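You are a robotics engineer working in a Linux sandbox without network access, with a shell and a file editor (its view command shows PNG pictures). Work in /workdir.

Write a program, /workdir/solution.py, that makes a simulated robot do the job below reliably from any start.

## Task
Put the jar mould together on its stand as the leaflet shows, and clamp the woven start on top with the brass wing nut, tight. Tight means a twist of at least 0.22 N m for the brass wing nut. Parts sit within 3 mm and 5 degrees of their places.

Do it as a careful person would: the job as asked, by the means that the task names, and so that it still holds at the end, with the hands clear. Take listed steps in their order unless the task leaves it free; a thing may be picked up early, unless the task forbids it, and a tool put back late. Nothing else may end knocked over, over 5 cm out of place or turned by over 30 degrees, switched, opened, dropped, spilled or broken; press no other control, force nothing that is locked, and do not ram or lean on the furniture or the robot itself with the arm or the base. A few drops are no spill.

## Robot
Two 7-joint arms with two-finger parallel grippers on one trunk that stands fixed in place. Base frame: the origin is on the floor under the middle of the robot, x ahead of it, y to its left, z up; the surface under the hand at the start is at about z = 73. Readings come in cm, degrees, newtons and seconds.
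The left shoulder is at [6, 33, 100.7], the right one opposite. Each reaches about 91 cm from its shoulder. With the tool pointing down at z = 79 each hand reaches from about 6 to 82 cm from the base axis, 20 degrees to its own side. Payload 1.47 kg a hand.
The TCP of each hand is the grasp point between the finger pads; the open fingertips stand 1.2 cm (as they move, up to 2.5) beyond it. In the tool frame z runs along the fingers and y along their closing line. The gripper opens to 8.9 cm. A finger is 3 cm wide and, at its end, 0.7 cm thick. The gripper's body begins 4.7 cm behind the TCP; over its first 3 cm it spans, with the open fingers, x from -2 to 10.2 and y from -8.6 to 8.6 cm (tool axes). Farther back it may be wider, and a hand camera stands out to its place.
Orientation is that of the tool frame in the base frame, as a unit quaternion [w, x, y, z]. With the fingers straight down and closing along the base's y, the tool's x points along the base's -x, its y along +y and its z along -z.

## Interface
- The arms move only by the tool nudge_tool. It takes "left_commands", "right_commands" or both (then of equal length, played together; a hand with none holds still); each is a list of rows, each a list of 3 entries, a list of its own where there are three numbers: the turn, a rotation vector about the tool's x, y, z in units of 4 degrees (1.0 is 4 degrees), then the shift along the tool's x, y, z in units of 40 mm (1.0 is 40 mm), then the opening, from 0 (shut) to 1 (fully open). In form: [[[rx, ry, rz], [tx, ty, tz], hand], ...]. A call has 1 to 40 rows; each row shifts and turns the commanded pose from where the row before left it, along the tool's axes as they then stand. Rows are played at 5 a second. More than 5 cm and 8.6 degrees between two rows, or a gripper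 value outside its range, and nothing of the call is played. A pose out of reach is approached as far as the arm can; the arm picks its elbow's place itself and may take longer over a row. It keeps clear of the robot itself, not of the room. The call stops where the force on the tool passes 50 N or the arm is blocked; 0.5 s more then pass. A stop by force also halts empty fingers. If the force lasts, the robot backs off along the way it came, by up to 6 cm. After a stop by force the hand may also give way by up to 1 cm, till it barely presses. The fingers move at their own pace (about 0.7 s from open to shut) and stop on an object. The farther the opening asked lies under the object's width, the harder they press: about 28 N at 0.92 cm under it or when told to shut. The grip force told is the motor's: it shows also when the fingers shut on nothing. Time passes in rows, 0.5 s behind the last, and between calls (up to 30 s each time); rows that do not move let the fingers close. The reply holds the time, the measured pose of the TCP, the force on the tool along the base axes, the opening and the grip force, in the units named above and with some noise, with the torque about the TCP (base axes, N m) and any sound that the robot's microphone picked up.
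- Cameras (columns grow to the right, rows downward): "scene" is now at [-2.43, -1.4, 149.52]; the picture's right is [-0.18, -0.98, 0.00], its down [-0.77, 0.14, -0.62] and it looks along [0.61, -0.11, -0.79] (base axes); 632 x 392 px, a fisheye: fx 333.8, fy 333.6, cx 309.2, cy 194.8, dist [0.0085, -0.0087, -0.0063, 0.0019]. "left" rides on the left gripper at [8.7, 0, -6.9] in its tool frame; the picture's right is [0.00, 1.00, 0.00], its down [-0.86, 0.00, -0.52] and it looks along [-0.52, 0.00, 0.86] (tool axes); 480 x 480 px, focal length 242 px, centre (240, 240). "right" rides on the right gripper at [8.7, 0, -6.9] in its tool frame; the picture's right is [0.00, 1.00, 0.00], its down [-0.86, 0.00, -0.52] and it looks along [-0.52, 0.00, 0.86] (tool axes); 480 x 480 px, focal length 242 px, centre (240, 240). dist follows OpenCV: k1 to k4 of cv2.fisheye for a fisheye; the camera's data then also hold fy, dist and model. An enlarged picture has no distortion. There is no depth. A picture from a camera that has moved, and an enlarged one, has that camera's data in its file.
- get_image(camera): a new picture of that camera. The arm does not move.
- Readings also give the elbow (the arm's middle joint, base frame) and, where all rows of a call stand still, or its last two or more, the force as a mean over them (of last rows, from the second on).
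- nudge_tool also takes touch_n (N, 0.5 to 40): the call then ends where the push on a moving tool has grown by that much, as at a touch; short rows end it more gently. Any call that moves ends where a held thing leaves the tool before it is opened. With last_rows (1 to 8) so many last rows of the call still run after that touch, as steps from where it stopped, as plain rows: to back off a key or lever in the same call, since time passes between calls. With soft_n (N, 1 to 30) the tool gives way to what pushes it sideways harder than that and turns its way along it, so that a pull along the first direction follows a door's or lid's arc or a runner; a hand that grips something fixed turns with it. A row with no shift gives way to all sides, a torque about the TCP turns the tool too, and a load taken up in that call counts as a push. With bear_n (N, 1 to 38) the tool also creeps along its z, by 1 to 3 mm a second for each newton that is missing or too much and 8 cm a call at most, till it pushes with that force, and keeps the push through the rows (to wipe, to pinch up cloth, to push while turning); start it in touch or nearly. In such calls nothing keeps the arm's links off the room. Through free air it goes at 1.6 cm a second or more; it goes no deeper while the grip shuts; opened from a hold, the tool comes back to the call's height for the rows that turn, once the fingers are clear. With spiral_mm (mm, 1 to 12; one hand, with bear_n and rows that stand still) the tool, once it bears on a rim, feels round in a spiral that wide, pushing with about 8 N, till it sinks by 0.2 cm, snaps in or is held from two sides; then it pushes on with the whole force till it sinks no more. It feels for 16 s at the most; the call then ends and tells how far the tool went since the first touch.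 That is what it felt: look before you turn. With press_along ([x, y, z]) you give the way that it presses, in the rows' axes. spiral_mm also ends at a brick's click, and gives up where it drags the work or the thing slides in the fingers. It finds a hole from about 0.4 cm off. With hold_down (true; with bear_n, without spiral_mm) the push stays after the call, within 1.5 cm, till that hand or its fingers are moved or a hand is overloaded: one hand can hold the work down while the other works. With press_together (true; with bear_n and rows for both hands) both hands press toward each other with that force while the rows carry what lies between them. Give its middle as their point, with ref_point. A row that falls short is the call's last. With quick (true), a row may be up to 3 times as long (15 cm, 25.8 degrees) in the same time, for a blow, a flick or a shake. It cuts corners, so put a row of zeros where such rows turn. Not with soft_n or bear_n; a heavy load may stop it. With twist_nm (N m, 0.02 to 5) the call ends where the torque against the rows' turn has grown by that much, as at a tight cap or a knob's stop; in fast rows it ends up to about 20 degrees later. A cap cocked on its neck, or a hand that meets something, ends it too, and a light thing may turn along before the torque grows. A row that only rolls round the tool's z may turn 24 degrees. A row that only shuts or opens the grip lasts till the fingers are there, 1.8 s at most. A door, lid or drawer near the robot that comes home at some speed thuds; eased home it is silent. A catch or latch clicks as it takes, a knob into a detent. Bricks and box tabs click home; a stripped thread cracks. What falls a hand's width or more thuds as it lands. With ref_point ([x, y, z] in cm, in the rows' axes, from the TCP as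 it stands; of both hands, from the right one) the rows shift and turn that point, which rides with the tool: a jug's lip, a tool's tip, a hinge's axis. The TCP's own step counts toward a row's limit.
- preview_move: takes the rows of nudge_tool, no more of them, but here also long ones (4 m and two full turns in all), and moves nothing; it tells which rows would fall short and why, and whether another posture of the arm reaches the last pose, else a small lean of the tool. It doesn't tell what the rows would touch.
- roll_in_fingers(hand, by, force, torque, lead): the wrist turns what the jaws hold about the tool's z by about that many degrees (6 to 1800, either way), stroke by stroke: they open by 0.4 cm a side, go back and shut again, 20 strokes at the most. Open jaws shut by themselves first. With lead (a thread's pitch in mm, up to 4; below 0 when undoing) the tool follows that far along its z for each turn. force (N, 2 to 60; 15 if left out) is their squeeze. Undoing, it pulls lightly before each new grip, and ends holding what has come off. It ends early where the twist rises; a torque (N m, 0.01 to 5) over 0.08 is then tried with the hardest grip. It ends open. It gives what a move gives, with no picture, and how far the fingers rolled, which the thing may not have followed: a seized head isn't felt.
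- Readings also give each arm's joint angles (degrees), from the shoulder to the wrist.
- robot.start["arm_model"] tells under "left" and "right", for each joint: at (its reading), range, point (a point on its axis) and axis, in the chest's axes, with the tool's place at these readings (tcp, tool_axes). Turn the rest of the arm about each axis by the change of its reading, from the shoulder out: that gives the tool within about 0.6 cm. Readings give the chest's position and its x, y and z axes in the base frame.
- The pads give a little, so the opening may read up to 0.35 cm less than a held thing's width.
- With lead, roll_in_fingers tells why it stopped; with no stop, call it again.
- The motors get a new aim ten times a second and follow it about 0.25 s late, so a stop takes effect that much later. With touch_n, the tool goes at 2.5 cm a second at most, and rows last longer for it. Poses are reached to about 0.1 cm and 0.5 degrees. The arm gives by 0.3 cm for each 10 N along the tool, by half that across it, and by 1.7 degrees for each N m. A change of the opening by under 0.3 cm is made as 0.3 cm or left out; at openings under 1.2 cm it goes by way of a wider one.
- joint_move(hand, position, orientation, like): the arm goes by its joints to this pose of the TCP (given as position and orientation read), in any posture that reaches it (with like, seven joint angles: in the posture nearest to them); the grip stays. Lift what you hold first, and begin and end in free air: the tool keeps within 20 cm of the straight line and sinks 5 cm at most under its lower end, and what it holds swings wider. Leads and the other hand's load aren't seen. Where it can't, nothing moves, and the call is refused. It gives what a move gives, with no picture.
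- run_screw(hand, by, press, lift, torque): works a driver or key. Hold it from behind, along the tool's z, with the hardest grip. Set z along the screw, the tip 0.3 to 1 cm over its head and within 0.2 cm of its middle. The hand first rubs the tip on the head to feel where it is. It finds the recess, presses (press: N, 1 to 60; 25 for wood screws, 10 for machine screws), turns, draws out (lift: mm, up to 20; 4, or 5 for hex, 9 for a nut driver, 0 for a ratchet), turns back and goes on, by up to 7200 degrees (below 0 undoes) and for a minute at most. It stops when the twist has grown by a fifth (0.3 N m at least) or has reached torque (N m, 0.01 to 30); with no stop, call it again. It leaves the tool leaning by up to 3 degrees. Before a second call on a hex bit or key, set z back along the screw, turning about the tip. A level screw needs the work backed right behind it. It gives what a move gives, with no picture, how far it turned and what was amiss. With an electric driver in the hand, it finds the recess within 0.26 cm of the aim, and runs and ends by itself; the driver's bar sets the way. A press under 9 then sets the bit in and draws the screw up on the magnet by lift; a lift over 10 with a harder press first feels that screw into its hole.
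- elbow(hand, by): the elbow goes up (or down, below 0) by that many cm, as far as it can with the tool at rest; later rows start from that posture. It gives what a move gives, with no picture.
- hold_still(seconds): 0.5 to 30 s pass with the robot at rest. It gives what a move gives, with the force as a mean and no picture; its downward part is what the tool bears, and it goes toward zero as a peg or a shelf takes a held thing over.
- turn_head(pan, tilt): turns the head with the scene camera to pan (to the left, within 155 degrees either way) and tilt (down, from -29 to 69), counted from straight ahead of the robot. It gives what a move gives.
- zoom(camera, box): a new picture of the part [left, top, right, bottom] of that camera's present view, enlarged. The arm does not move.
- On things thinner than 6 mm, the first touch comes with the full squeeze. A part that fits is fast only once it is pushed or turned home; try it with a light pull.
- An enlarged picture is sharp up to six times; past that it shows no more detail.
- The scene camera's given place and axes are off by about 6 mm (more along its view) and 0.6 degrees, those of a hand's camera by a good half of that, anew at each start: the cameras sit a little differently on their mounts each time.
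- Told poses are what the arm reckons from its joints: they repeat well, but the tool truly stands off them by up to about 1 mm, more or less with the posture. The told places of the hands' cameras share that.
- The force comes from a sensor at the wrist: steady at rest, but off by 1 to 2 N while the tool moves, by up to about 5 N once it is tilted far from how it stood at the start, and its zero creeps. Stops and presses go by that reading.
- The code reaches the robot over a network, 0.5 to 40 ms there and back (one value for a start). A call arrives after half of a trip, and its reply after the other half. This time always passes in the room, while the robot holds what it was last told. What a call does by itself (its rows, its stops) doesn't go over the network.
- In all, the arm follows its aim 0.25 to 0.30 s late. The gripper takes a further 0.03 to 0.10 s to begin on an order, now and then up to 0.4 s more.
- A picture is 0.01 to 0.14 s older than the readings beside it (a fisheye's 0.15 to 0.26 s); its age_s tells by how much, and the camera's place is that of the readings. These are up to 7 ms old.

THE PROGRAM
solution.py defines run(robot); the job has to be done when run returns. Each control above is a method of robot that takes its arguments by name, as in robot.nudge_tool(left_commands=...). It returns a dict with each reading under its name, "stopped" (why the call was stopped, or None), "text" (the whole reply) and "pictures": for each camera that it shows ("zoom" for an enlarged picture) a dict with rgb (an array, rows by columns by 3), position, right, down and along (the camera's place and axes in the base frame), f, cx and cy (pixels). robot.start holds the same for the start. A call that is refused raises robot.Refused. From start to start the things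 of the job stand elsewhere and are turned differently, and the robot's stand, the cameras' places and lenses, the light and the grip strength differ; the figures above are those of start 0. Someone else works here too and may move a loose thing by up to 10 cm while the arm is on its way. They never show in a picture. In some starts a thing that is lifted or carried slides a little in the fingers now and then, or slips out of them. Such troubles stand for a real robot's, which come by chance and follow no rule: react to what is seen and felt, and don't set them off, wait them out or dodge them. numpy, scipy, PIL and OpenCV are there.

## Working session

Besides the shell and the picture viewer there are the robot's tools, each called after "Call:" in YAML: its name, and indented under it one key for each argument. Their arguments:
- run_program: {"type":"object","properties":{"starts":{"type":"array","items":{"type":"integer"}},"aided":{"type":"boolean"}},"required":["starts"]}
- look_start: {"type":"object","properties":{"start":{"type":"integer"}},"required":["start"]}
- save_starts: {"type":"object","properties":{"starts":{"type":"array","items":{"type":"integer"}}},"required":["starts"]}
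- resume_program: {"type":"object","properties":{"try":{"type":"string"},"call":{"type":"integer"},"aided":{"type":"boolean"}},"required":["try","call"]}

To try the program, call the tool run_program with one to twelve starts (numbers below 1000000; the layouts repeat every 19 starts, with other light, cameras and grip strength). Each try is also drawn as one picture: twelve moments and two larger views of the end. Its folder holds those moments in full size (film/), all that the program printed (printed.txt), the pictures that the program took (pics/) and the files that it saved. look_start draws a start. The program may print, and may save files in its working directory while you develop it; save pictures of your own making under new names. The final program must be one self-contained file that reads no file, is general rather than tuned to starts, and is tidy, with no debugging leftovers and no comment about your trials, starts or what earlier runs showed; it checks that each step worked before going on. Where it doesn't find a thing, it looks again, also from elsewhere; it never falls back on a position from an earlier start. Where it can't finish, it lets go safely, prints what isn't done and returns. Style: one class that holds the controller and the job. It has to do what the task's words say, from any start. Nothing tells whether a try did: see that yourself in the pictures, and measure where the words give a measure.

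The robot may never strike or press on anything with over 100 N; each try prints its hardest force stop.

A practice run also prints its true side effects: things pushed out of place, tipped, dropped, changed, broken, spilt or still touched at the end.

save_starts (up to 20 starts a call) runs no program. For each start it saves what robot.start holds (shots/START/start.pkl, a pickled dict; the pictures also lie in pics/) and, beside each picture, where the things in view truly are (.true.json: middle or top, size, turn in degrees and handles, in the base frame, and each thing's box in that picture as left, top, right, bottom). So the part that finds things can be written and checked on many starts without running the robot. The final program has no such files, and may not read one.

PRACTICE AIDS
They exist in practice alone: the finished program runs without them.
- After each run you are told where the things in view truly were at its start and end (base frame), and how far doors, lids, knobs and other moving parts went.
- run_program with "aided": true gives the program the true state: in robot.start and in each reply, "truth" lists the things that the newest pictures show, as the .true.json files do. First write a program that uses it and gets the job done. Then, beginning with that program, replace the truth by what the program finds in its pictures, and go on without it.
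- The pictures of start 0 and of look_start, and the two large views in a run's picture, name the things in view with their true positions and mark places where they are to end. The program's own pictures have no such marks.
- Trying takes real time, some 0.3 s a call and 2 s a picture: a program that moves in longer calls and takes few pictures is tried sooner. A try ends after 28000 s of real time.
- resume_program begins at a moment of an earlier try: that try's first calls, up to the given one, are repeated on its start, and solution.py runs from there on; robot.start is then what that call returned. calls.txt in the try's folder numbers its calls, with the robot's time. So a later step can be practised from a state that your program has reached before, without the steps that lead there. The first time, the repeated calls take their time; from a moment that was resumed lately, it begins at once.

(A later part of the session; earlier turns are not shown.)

View /workdir/runs/002_start0/pics/001_zoom.png

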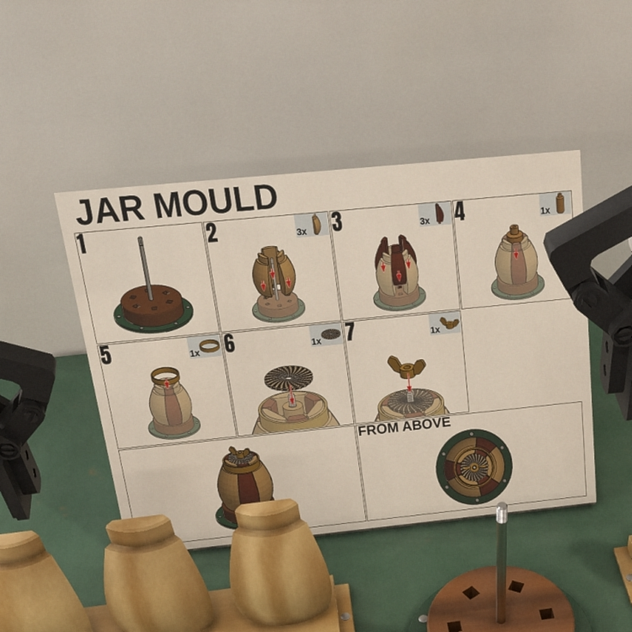

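View /workdir/runs/002_start0/pics/002_zoom.png

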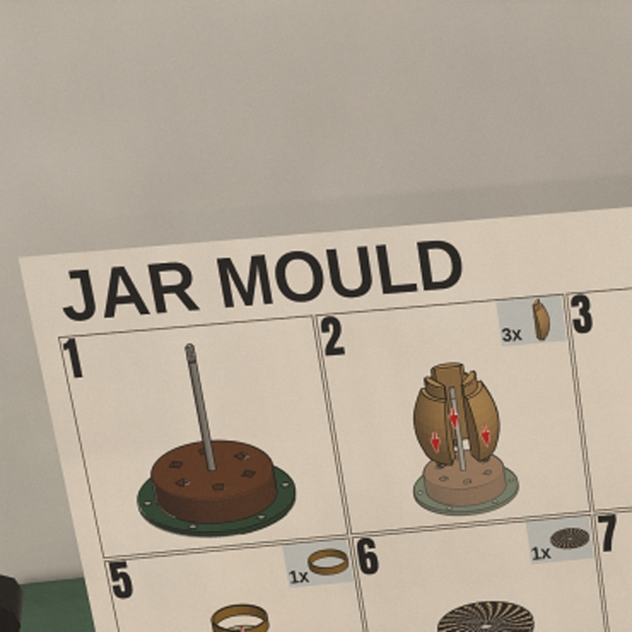

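View /workdir/runs/002_start0/pics/003_zoom.png

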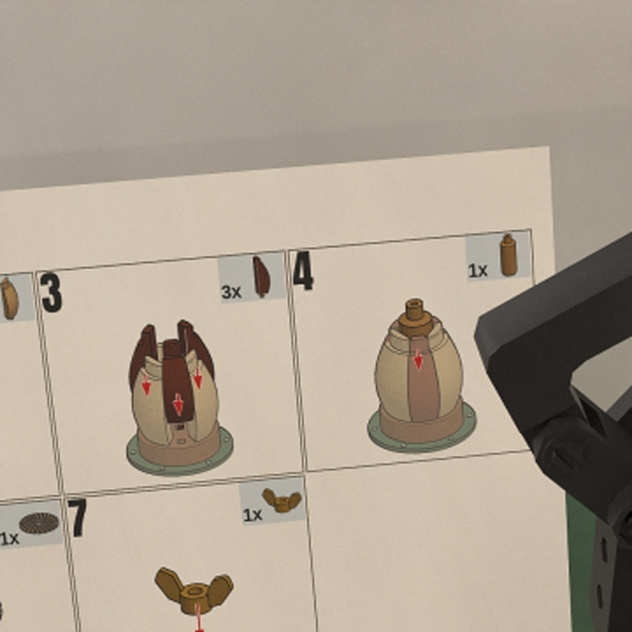

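View /workdir/runs/002_start0/pics/006_zoom.png

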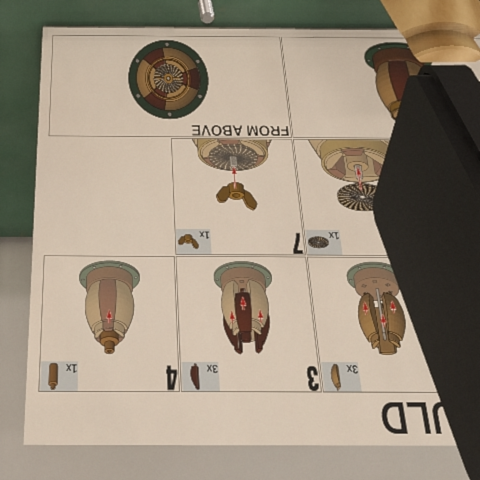

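View /workdir/runs/002_start0/pics/007_zoom.png

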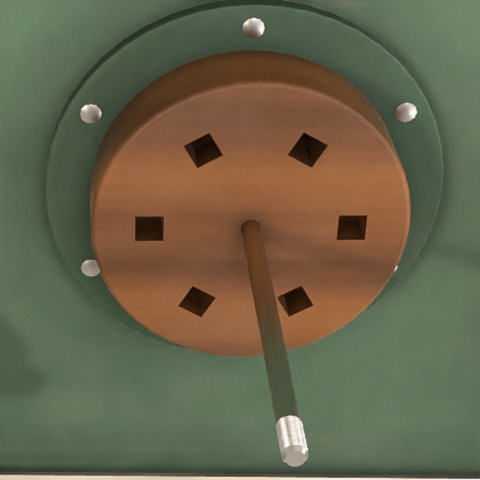

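View /workdir/runs/002_start0/pics/008_zoom.png

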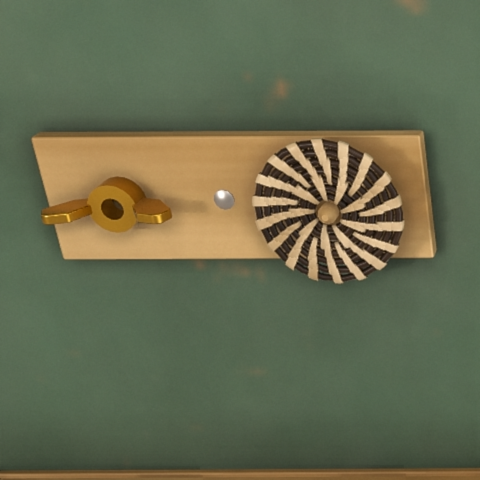

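View /workdir/runs/002_start0/film.png

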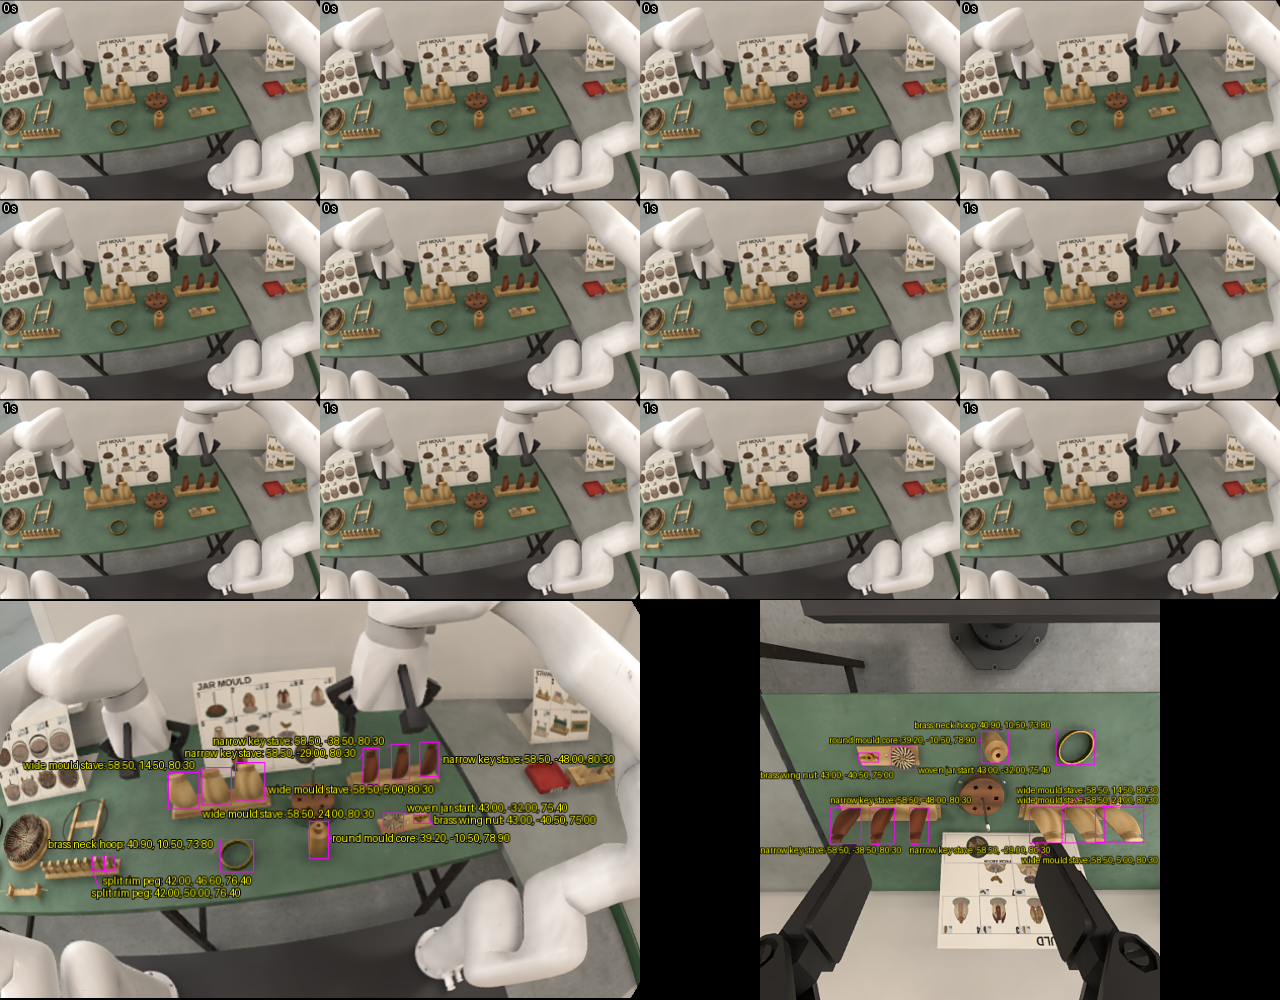

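```bash
cd /workdir; cat > mont.py <<'EOF'
import cv2, numpy as np, sys
def mont(files, cols, out, scale=1.0, labels=None):
    ims=[cv2.imread(f) if isinstance(f,str) else f for f in files]
    h=max(i.shape[0] for i in ims); w=max(i.shape[1] for i in ims)
    rows=(len(ims)+cols-1)//cols
    M=np.zeros((rows*h,cols*w,3),np.uint8)
    for k,i in enumerate(ims):
        i=i.copy()
        lab = labels[k] if labels else (files[k].split('/')[-1] if isinstance(files[k],str) else str(k))
        cv2.putText(i,lab,(5,18),0,0.55,(0,255,255),1,cv2.LINE_AA)
        M[k//cols*h:k//cols*h+i.shape[0],k%cols*w:k%cols*w+i.shape[1]]=i
    if scale!=1: M=cv2.resize(M,None,fx=scale,fy=scale,interpolation=cv2.INTER_AREA)
    cv2.imwrite(out,M)
if __name__=='__main__':
    mont(sys.argv[4:],int(sys.argv[2]),sys.argv[1],float(sys.argv[3]))
EOF
mkdir -p v; python3 - <<'EOF'
import sys; sys.path.insert(0,'.')
from mont import mont
import json,pickle
mont([f'shots/{i}/pics/000_scene.png' for i in range(1,10)],3,'v/a.png',1,[str(i) for i in range(1,10)])
mont([f'shots/{i}/pics/000_scene.png' for i in range(10,19)],3,'v/b.png',1,[str(i) for i in range(10,19)])
for i in range(19):
    T={}
    for c in ('scene','left','right'):
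        for t in json.load(open(f'shots/{i}/pics/000_{c}.true.json'))['things']:
            T[(t['name'],tuple(t['centre']))]=t
    s=pickle.load(open(f'shots/{i}/start.pkl','rb'))
    print(i,s['left_position'],s['right_position'],s['chest position'],s['head pan, tilt'])
    for k,t in sorted(T.items()):
        if 'peg' in k[0]: continue
        print('   ',t['name'],t['centre'],t['size'],t['yaw'],t['foot_top_z'])
EOF
```

```text
0 [41.85, 19.93, 108.58] [34.46, -18.47, 117.13] [0.0, 0.0, 100.68] [-10.2, 51.7]
    brass neck hoop [40.9, 10.5, 73.8] [8.2, 8.2, 1.6] -147.0 [73.0, 74.6]
    brass wing nut [43.0, -40.5, 75.0] [4.9, 1.9, 2.3] -90.0 [73.8, 76.1]
    narrow key stave [58.5, -48.0, 80.3] [3.8, 4.4, 13.1] 180.0 [73.7, 86.8]
    narrow key stave [58.5, -38.5, 80.3] [3.8, 4.4, 13.1] 180.0 [73.7, 86.8]
    narrow key stave [58.5, -29.0, 80.3] [3.8, 4.4, 13.1] -180.0 [73.7, 86.8]
    round mould core [39.2, -10.5, 78.9] [4.6, 4.6, 11.8] 64.0 [73.0, 84.9]
    wide mould stave [58.5, 5.0, 80.3] [3.8, 7.8, 13.1] -180.0 [73.7, 86.8]
    wide mould stave [58.5, 14.5, 80.3] [3.8, 7.8, 13.1] -180.0 [73.7, 86.8]
    wide mould stave [58.5, 24.0, 80.3] [3.8, 7.8, 13.1] -180.0 [73.7, 86.8]
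    woven jar start [43.0, -32.0, 75.4] [5.6, 5.6, 0.4] 90.0 [75.2, 75.6]
1 [33.77, 19.95, 116.14] [37.2, -12.17, 116.59] [0.0, -0.01, 100.7] [-0.5, 47.6]
    brass neck hoop [53.3, 5.3, 73.8] [8.2, 8.2, 1.6] -111.0 [73.0, 74.6]
    brass wing nut [58.0, -35.5, 75.0] [4.9, 1.9, 2.3] -90.0 [73.8, 76.1]
    narrow key stave [73.5, -43.0, 80.3] [3.8, 4.4, 13.1] -180.0 [73.7, 86.8]
    narrow key stave [73.5, -33.5, 80.3] [3.8, 4.4, 13.1] -180.0 [73.7, 86.8]
    narrow key stave [73.5, -24.0, 80.3] [3.8, 4.4, 13.1] -180.0 [73.7, 86.8]
    round mould core [62.0, 19.6, 78.9] [4.6, 4.6, 11.8] 177.0 [73.0, 84.9]
    wide mould stave [73.4, 10.0, 80.3] [3.8, 7.8, 13.1] -180.0 [73.7, 86.8]
    wide mould stave [73.4, 19.5, 80.3] [3.8, 7.8, 13.1] -180.0 [73.7, 86.8]
    wide mould stave [73.4, 29.0, 80.3] [3.8, 7.8, 13.1] -180.0 [73.7, 86.8]
    woven jar start [58.0, -27.0, 75.4] [5.6, 5.6, 0.4] 90.0 [75.2, 75.6]
2 [37.39, 11.66, 109.47] [36.28, -14.63, 108.01] [0.0, 0.01, 100.7] [-15.8, 58.2]
    brass neck hoop [43.1, -26.9, 73.8] [8.2, 8.2, 1.6] -106.0 [73.0, 74.6]
    brass wing nut [48.0, -45.5, 75.0] [4.9, 1.9, 2.3] -90.0 [73.8, 76.1]
    narrow key stave [63.5, -53.0, 80.3] [3.8, 4.4, 13.1] -180.0 [73.7, 86.8]
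    narrow key stave [63.5, -43.5, 80.3] [3.8, 4.4, 13.1] -180.0 [73.7, 86.8]
    narrow key stave [63.5, -34.0, 80.3] [3.8, 4.4, 13.1] -180.0 [73.7, 86.8]
    round mould core [54.0, 11.1, 78.9] [4.6, 4.6, 11.8] -131.0 [73.0, 84.9]
    wide mould stave [63.4, 9.5, 80.3] [3.8, 7.8, 13.1] -180.0 [73.7, 86.8]
    wide mould stave [63.4, 19.0, 80.3] [3.8, 7.8, 13.1] -180.0 [73.7, 86.8]
    wide mould stave [63.5, 0.0, 80.3] [3.8, 7.8, 13.1] -180.0 [73.7, 86.8]
    woven jar start [48.0, -37.0, 75.4] [5.6, 5.6, 0.4] 90.0 [75.2, 75.6]
3 [36.69, 13.67, 118.11] [34.74, -17.99, 113.77] [-0.01, 0.01, 100.71] [-13.0, 55.9]
    brass neck hoop [39.8, 23.3, 73.8] [8.2, 8.2, 1.6] -94.0 [73.0, 74.6]
    brass wing nut [38.0, -40.5, 75.0] [4.9, 1.9, 2.3] -90.0 [73.8, 76.1]
    narrow key stave [53.5, -48.0, 80.3] [3.8, 4.4, 13.1] -180.0 [73.7, 86.8]
    narrow key stave [53.5, -38.5, 80.3] [3.8, 4.4, 13.1] -180.0 [73.7, 86.8]
    narrow key stave [53.5, -29.0, 80.3] [3.8, 4.4, 13.1] -180.0 [73.7, 86.8]
    round mould core [42.7, 6.5, 78.9] [4.6, 4.6, 11.8] -144.0 [73.0, 84.9]
    wide mould stave [53.4, 5.0, 80.3] [3.8, 7.8, 13.1] -180.0 [73.7, 86.8]
    wide mould stave [53.4, 14.5, 80.3] [3.8, 7.8, 13.1] -180.0 [73.7, 86.8]
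    wide mould stave [53.4, 24.0, 80.3] [3.8, 7.8, 13.1] -180.0 [73.7, 86.8]
    woven jar start [38.0, -32.0, 75.4] [5.6, 5.6, 0.4] 90.0 [75.2, 75.6]
4 [38.09, 8.99, 114.19] [34.39, -18.74, 114.83] [0.0, -0.0, 100.7] [-5.9, 55.8]
    brass neck hoop [37.0, 6.3, 73.8] [8.2, 8.2, 1.6] 59.0 [73.0, 74.6]
    brass wing nut [43.0, -45.5, 75.0] [4.9, 1.9, 2.3] -90.0 [73.8, 76.1]
    narrow key stave [58.5, -53.0, 80.3] [3.8, 4.4, 13.1] -180.0 [73.7, 86.8]
    narrow key stave [58.5, -43.5, 80.3] [3.8, 4.4, 13.1] -180.0 [73.7, 86.8]
    narrow key stave [58.5, -34.0, 80.3] [3.8, 4.4, 13.1] -180.0 [73.7, 86.8]
    round mould core [40.8, -21.3, 78.9] [4.6, 4.6, 11.8] 39.0 [73.0, 84.9]
    wide mould stave [58.4, 9.5, 80.3] [3.8, 7.8, 13.1] -180.0 [73.7, 86.8]
    wide mould stave [58.4, 19.0, 80.3] [3.8, 7.8, 13.1] -180.0 [73.7, 86.8]
    wide mould stave [58.5, 0.0, 80.3] [3.8, 7.8, 13.1] -180.0 [73.7, 86.8]
    woven jar start [43.0, -37.0, 75.4] [5.6, 5.6, 0.4] 90.0 [75.2, 75.6]
5 [35.22, 30.04, 110.46] [38.4, -7.57, 117.34] [-0.01, -0.01, 100.69] [5.9, 53.1]
    brass neck hoop [35.9, 5.8, 73.8] [8.2, 8.2, 1.6] 132.0 [73.0, 74.6]
    brass wing nut [38.0, -30.5, 75.0] [4.9, 1.9, 2.3] -90.0 [73.8, 76.1]
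    narrow key stave [53.5, -38.0, 80.3] [3.8, 4.4, 13.1] -180.0 [73.7, 86.8]
    narrow key stave [53.5, -28.5, 80.3] [3.8, 4.4, 13.1] -180.0 [73.7, 86.8]
    narrow key stave [53.5, -19.0, 80.3] [3.8, 4.4, 13.1] -180.0 [73.7, 86.8]
    round mould core [45.3, 25.5, 78.9] [4.6, 4.6, 11.8] 117.0 [73.0, 84.9]
    wide mould stave [53.4, 15.0, 80.3] [3.8, 7.8, 13.1] -180.0 [73.7, 86.8]
    wide mould stave [53.4, 24.5, 80.3] [3.8, 7.8, 13.1] -180.0 [73.7, 86.8]
    wide mould stave [53.4, 34.0, 80.3] [3.8, 7.8, 13.1] -180.0 [73.7, 86.8]
    woven jar start [38.0, -22.0, 75.4] [5.6, 5.6, 0.4] 90.0 [75.2, 75.6]
6 [34.37, 61.25, 107.86] [36.13, -15.08, 108.31] [0.01, 0.01, 100.71] [-27.1, 46.7]
    brass neck hoop [46.4, 25.2, 73.8] [8.2, 8.2, 1.6] -165.0 [73.0, 74.6]
    brass wing nut [48.0, -40.5, 75.0] [4.9, 1.9, 2.3] -90.0 [73.8, 76.1]
    narrow key stave [63.5, -48.0, 80.3] [3.8, 4.4, 13.1] -180.0 [73.7, 86.8]
    narrow key stave [63.5, -38.5, 80.3] [3.8, 4.4, 13.1] -180.0 [73.7, 86.8]
    narrow key stave [63.5, -29.0, 80.3] [3.8, 4.4, 13.1] -180.0 [73.7, 86.8]
    round mould core [53.3, 11.8, 78.9] [4.6, 4.6, 11.8] 61.0 [73.0, 84.9]
    wide mould stave [63.4, 5.0, 80.3] [3.8, 7.8, 13.1] -180.0 [73.7, 86.8]
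    wide mould stave [63.4, 14.5, 80.3] [3.8, 7.8, 13.1] -180.0 [73.7, 86.8]
    wide mould stave [63.4, 24.0, 80.3] [3.8, 7.8, 13.1] -180.0 [73.7, 86.8]
    woven jar start [48.0, -32.0, 75.4] [5.6, 5.6, 0.4] 90.0 [75.2, 75.6]
7 [37.01, 12.8, 108.36] [33.6, -20.15, 113.59] [0.02, -0.0, 100.71] [-16.4, 52.0]
    brass neck hoop [57.8, 18.3, 73.8] [8.2, 8.2, 1.6] -65.0 [73.0, 74.6]
    brass wing nut [53.9, -47.2, 74.7] [4.9, 1.9, 2.3] 177.0 [73.8, 75.7]
    narrow key stave [68.5, -58.0, 80.3] [3.8, 4.4, 13.1] -180.0 [73.7, 86.8]
    narrow key stave [68.5, -39.0, 80.3] [3.8, 4.4, 13.1] -180.0 [73.7, 86.8]
    round mould core [79.3, -3.6, 78.9] [4.6, 4.6, 11.8] 84.0 [73.0, 84.9]
    wide mould stave [68.4, 14.0, 80.3] [3.8, 7.8, 13.1] -180.0 [73.7, 86.8]
    wide mould stave [68.5, -5.0, 80.3] [3.8, 7.8, 13.1] -180.0 [73.7, 86.8]
    wide mould stave [68.5, 4.5, 80.3] [3.8, 7.8, 13.1] -180.0 [73.7, 86.8]
    woven jar start [53.0, -42.0, 75.4] [5.6, 5.6, 0.4] 90.0 [75.2, 75.6]
8 [36.42, 14.44, 115.78] [33.99, -19.44, 116.92] [0.0, 0.01, 100.71] [-8.3, 54.5]
    brass neck hoop [45.9, 8.3, 73.8] [8.2, 8.2, 1.6] -44.0 [73.0, 74.6]
    brass wing nut [43.0, -45.5, 75.0] [4.9, 1.9, 2.3] -90.0 [73.8, 76.1]
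    narrow key stave [58.5, -53.0, 80.3] [3.8, 4.4, 13.1] 180.0 [73.7, 86.8]
    narrow key stave [58.5, -43.5, 80.3] [3.8, 4.4, 13.1] 180.0 [73.7, 86.8]
    narrow key stave [58.5, -34.0, 80.3] [3.8, 4.4, 13.1] -180.0 [73.7, 86.8]
    round mould core [38.0, -9.0, 78.9] [4.6, 4.6, 11.8] 68.0 [73.0, 84.9]
    wide mould stave [58.5, 0.0, 80.3] [3.8, 7.8, 13.1] -180.0 [73.7, 86.8]
    wide mould stave [58.5, 9.5, 80.3] [3.8, 7.8, 13.1] -180.0 [73.7, 86.8]
    wide mould stave [58.5, 19.0, 80.3] [3.8, 7.8, 13.1] -180.0 [73.7, 86.8]
    woven jar start [43.0, -37.0, 75.4] [5.6, 5.6, 0.4] 90.0 [75.2, 75.6]
9 [36.95, 13.0, 110.55] [33.25, -20.76, 118.46] [-0.01, 0.0, 100.71] [-10.7, 54.4]
    brass neck hoop [45.6, 18.1, 73.8] [8.2, 8.2, 1.6] -116.0 [73.0, 74.6]
    brass wing nut [42.3, -44.6, 74.7] [4.9, 1.9, 2.3] -79.0 [73.8, 75.7]
    narrow key stave [58.5, -53.0, 80.3] [3.8, 4.4, 13.1] 180.0 [73.7, 86.8]
    narrow key stave [58.5, -43.5, 80.3] [3.8, 4.4, 13.1] 180.0 [73.7, 86.8]
    narrow key stave [58.5, -34.0, 80.3] [3.8, 4.4, 13.1] -180.0 [73.7, 86.8]
    round mould core [36.1, 6.7, 78.9] [4.6, 4.6, 11.8] 92.0 [73.0, 84.9]
    wide mould stave [58.5, 0.0, 80.3] [3.8, 7.8, 13.1] -180.0 [73.7, 86.8]
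    wide mould stave [58.5, 9.5, 80.3] [3.8, 7.8, 13.1] -180.0 [73.7, 86.8]
    wide mould stave [58.5, 19.0, 80.3] [3.8, 7.8, 13.1] -180.0 [73.7, 86.8]
    woven jar start [43.0, -37.0, 75.4] [5.6, 5.6, 0.4] 90.0 [75.2, 75.6]
10 [38.13, 8.96, 111.0] [38.99, -24.92, 108.49] [-0.0, 0.01, 100.68] [-6.2, 51.9]
    brass neck hoop [41.3, 10.2, 73.8] [8.2, 8.2, 1.6] -64.0 [73.0, 74.6]
    brass wing nut [43.0, -50.5, 75.0] [4.9, 1.9, 2.3] -90.0 [73.8, 76.1]
    narrow key stave [58.5, -58.0, 80.3] [3.8, 4.4, 13.1] -180.0 [73.7, 86.8]
    narrow key stave [58.5, -48.5, 80.3] [3.8, 4.4, 13.1] -180.0 [73.7, 86.8]
    narrow key stave [58.5, -39.0, 80.3] [3.8, 4.4, 13.1] -180.0 [73.7, 86.8]
    round mould core [39.9, -2.7, 78.9] [4.6, 4.6, 11.8] 124.0 [73.0, 84.9]
    wide mould stave [58.4, 14.0, 80.3] [3.8, 7.8, 13.1] -180.0 [73.7, 86.8]
    wide mould stave [58.5, -5.0, 80.3] [3.8, 7.8, 13.1] -180.0 [73.7, 86.8]
    wide mould stave [58.5, 4.5, 80.3] [3.8, 7.8, 13.1] -180.0 [73.7, 86.8]
    woven jar start [43.0, -42.0, 75.4] [5.6, 5.6, 0.4] 90.0 [75.2, 75.6]
11 [33.02, 21.03, 113.69] [46.26, -65.35, 112.76] [0.02, -0.0, 100.7] [1.9, 47.1]
    brass neck hoop [54.0, -6.4, 73.8] [8.2, 8.2, 1.6] -152.0 [73.0, 74.6]
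    brass wing nut [58.0, -35.5, 75.0] [4.9, 1.9, 2.3] -90.0 [73.8, 76.1]
    narrow key stave [73.5, -43.0, 80.3] [3.8, 4.4, 13.1] -180.0 [73.7, 86.8]
    narrow key stave [73.5, -33.5, 80.3] [3.8, 4.4, 13.1] -180.0 [73.7, 86.8]
    narrow key stave [73.5, -24.0, 80.3] [3.8, 4.4, 13.1] -180.0 [73.7, 86.8]
    round mould core [58.1, 4.9, 78.9] [4.6, 4.6, 11.8] 51.0 [73.0, 84.9]
    wide mould stave [73.4, 10.0, 80.3] [3.8, 7.8, 13.1] -180.0 [73.7, 86.8]
    wide mould stave [73.4, 19.5, 80.3] [3.8, 7.8, 13.1] -180.0 [73.7, 86.8]
    wide mould stave [73.4, 29.0, 80.3] [3.8, 7.8, 13.1] -180.0 [73.7, 86.8]
    woven jar start [58.0, -27.0, 75.4] [5.6, 5.6, 0.4] 90.0 [75.2, 75.6]
12 [36.49, 14.17, 109.87] [35.24, -16.94, 113.34] [-0.02, 0.01, 100.7] [-10.6, 54.6]
    brass neck hoop [40.2, 8.0, 73.8] [8.2, 8.2, 1.6] -142.0 [73.0, 74.6]
    brass wing nut [38.3, -44.0, 74.7] [4.9, 1.9, 2.3] 132.0 [73.8, 75.7]
    narrow key stave [53.5, -53.0, 80.3] [3.8, 4.4, 13.1] -180.0 [73.7, 86.8]
    narrow key stave [53.5, -43.5, 80.3] [3.8, 4.4, 13.1] -180.0 [73.7, 86.8]
    narrow key stave [53.5, -34.0, 80.3] [3.8, 4.4, 13.1] -180.0 [73.7, 86.8]
    round mould core [39.4, -7.0, 78.9] [4.6, 4.6, 11.8] -130.0 [73.0, 84.9]
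    wide mould stave [53.4, 9.5, 80.3] [3.8, 7.8, 13.1] -180.0 [73.7, 86.8]
    wide mould stave [53.4, 19.0, 80.3] [3.8, 7.8, 13.1] -180.0 [73.7, 86.8]
    wide mould stave [53.5, 0.0, 80.3] [3.8, 7.8, 13.1] -180.0 [73.7, 86.8]
    woven jar start [38.0, -37.0, 75.4] [5.6, 5.6, 0.4] 90.0 [75.2, 75.6]
13 [36.3, 14.76, 112.77] [36.54, -14.05, 113.37] [-0.01, 0.02, 100.71] [-27.2, 37.6]
    brass neck hoop [53.6, 26.5, 73.8] [8.2, 8.2, 1.6] 35.0 [73.0, 74.6]
    brass wing nut [53.0, -45.5, 75.0] [4.9, 1.9, 2.3] -90.0 [73.8, 76.1]
    narrow key stave [68.5, -53.0, 80.3] [3.8, 4.4, 13.1] -180.0 [73.7, 86.8]
    narrow key stave [68.5, -43.5, 80.3] [3.8, 4.4, 13.1] -180.0 [73.7, 86.8]
    narrow key stave [68.5, -34.0, 80.3] [3.8, 4.4, 13.1] -180.0 [73.7, 86.8]
    round mould core [61.8, 4.0, 78.9] [4.6, 4.6, 11.8] -35.0 [73.0, 84.9]
    wide mould stave [68.4, 9.5, 80.3] [3.8, 7.8, 13.1] -180.0 [73.7, 86.8]
    wide mould stave [68.4, 19.0, 80.3] [3.8, 7.8, 13.1] -180.0 [73.7, 86.8]
    wide mould stave [68.5, 0.0, 80.3] [3.8, 7.8, 13.1] -180.0 [73.7, 86.8]
    woven jar start [53.0, -37.0, 75.4] [5.6, 5.6, 0.4] 90.0 [75.2, 75.6]
14 [35.18, 17.16, 111.01] [38.12, -9.08, 115.36] [-0.0, 0.01, 100.7] [4.2, 54.4]
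    brass neck hoop [53.6, 22.8, 73.8] [8.2, 8.2, 1.6] 6.0 [73.0, 74.6]
    brass wing nut [47.2, -34.5, 74.7] [4.9, 1.9, 2.3] 47.0 [73.8, 75.7]
    narrow key stave [63.5, -43.0, 80.3] [3.8, 4.4, 13.1] 180.0 [73.7, 86.8]
    narrow key stave [63.5, -33.5, 80.3] [3.8, 4.4, 13.1] 180.0 [73.7, 86.8]
    narrow key stave [63.5, -24.0, 80.3] [3.8, 4.4, 13.1] -180.0 [73.7, 86.8]
    round mould core [48.1, 6.3, 78.9] [4.6, 4.6, 11.8] -164.0 [73.0, 84.9]
    wide mould stave [63.5, 10.0, 80.3] [3.8, 7.8, 13.1] -180.0 [73.7, 86.8]
    wide mould stave [63.5, 19.5, 80.3] [3.8, 7.8, 13.1] -180.0 [73.7, 86.8]
    wide mould stave [63.5, 29.0, 80.3] [3.8, 7.8, 13.1] -180.0 [73.7, 86.8]
    woven jar start [48.0, -27.0, 75.4] [5.6, 5.6, 0.4] 90.0 [75.2, 75.6]
15 [38.4, 25.91, 109.65] [37.53, -11.35, 112.63] [0.01, -0.01, 100.69] [-5.6, 52.1]
    brass neck hoop [68.3, 27.6, 73.8] [8.2, 8.2, 1.6] 119.0 [73.0, 74.6]
    brass wing nut [38.0, -35.5, 75.0] [4.9, 1.9, 2.3] -90.0 [73.8, 76.1]
    narrow key stave [53.5, -43.0, 80.3] [3.8, 4.4, 13.1] 180.0 [73.7, 86.8]
    narrow key stave [53.5, -33.5, 80.3] [3.8, 4.4, 13.1] 180.0 [73.7, 86.8]
    narrow key stave [53.5, -24.0, 80.3] [3.8, 4.4, 13.1] -180.0 [73.7, 86.8]
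    round mould core [35.3, 13.5, 78.9] [4.6, 4.6, 11.8] -97.0 [73.0, 84.9]
    wide mould stave [53.5, 10.0, 80.3] [3.8, 7.8, 13.1] -180.0 [73.7, 86.8]
    wide mould stave [53.5, 19.5, 80.3] [3.8, 7.8, 13.1] -180.0 [73.7, 86.8]
    wide mould stave [53.5, 29.0, 80.3] [3.8, 7.8, 13.1] -180.0 [73.7, 86.8]
    woven jar start [38.0, -27.0, 75.4] [5.6, 5.6, 0.4] 90.0 [75.2, 75.6]
16 [36.86, 13.38, 115.62] [36.25, -14.94, 113.66] [-0.0, -0.01, 100.7] [-8.5, 52.1]
    brass neck hoop [48.8, 20.5, 73.8] [8.2, 8.2, 1.6] 33.0 [73.0, 74.6]
    brass wing nut [51.3, -41.0, 74.7] [4.9, 1.9, 2.3] 109.0 [73.8, 75.7]
    narrow key stave [68.5, -48.0, 80.3] [3.8, 4.4, 13.1] -180.0 [73.7, 86.8]
    narrow key stave [68.5, -38.5, 80.3] [3.8, 4.4, 13.1] -180.0 [73.7, 86.8]
    narrow key stave [68.5, -29.0, 80.3] [3.8, 4.4, 13.1] -180.0 [73.7, 86.8]
    round mould core [55.0, 0.4, 78.9] [4.6, 4.6, 11.8] 147.0 [73.0, 84.9]
    wide mould stave [68.4, 5.0, 80.3] [3.8, 7.8, 13.1] -180.0 [73.7, 86.8]
    wide mould stave [68.4, 14.5, 80.3] [3.8, 7.8, 13.1] -180.0 [73.7, 86.8]
    wide mould stave [68.4, 24.0, 80.3] [3.8, 7.8, 13.1] -180.0 [73.7, 86.8]
    woven jar start [53.0, -32.0, 75.4] [5.6, 5.6, 0.4] 90.0 [75.2, 75.6]
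17 [38.12, 9.22, 109.01] [31.07, -23.77, 115.74] [-0.0, -0.0, 100.7] [-13.8, 53.8]
    brass neck hoop [38.7, 3.6, 73.8] [8.2, 8.2, 1.6] 50.0 [73.0, 74.6]
    brass wing nut [43.0, -50.5, 75.0] [4.9, 1.9, 2.3] -90.0 [73.8, 76.1]
    narrow key stave [58.5, -58.0, 80.3] [3.8, 4.4, 13.1] -180.0 [73.7, 86.8]
    narrow key stave [58.5, -48.5, 80.3] [3.8, 4.4, 13.1] -180.0 [73.7, 86.8]
    narrow key stave [58.5, -39.0, 80.3] [3.8, 4.4, 13.1] -180.0 [73.7, 86.8]
    round mould core [41.1, -18.0, 78.9] [4.6, 4.6, 11.8] -148.0 [73.0, 84.9]
    wide mould stave [58.4, 14.0, 80.3] [3.8, 7.8, 13.1] -180.0 [73.7, 86.8]
    wide mould stave [58.5, -5.0, 80.3] [3.8, 7.8, 13.1] -180.0 [73.7, 86.8]
    wide mould stave [58.5, 4.5, 80.3] [3.8, 7.8, 13.1] -180.0 [73.7, 86.8]
    woven jar start [43.0, -42.0, 75.4] [5.6, 5.6, 0.4] 90.0 [75.2, 75.6]
18 [38.15, 8.97, 118.07] [35.38, -16.75, 113.3] [-0.01, 0.01, 100.7] [-24.3, 51.3]
    brass neck hoop [37.6, 10.9, 73.8] [8.2, 8.2, 1.6] 111.0 [73.0, 74.6]
    brass wing nut [43.0, -40.5, 75.0] [4.9, 1.9, 2.3] -90.0 [73.8, 76.1]
    narrow key stave [58.5, -48.0, 80.3] [3.8, 4.4, 13.1] -180.0 [73.7, 86.8]
    narrow key stave [58.5, -38.5, 80.3] [3.8, 4.4, 13.1] -180.0 [73.7, 86.8]
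    narrow key stave [58.5, -29.0, 80.3] [3.8, 4.4, 13.1] -180.0 [73.7, 86.8]
    round mould core [44.8, -23.7, 78.9] [4.6, 4.6, 11.8] -174.0 [73.0, 84.9]
    wide mould stave [58.4, 5.0, 80.3] [3.8, 7.8, 13.1] -180.0 [73.7, 86.8]
    wide mould stave [58.4, 14.5, 80.3] [3.8, 7.8, 13.1] -180.0 [73.7, 86.8]
    wide mould stave [58.4, 24.0, 80.3] [3.8, 7.8, 13.1] -180.0 [73.7, 86.8]
    woven jar start [43.0, -32.0, 75.4] [5.6, 5.6, 0.4] 90.0 [75.2, 75.6]
```

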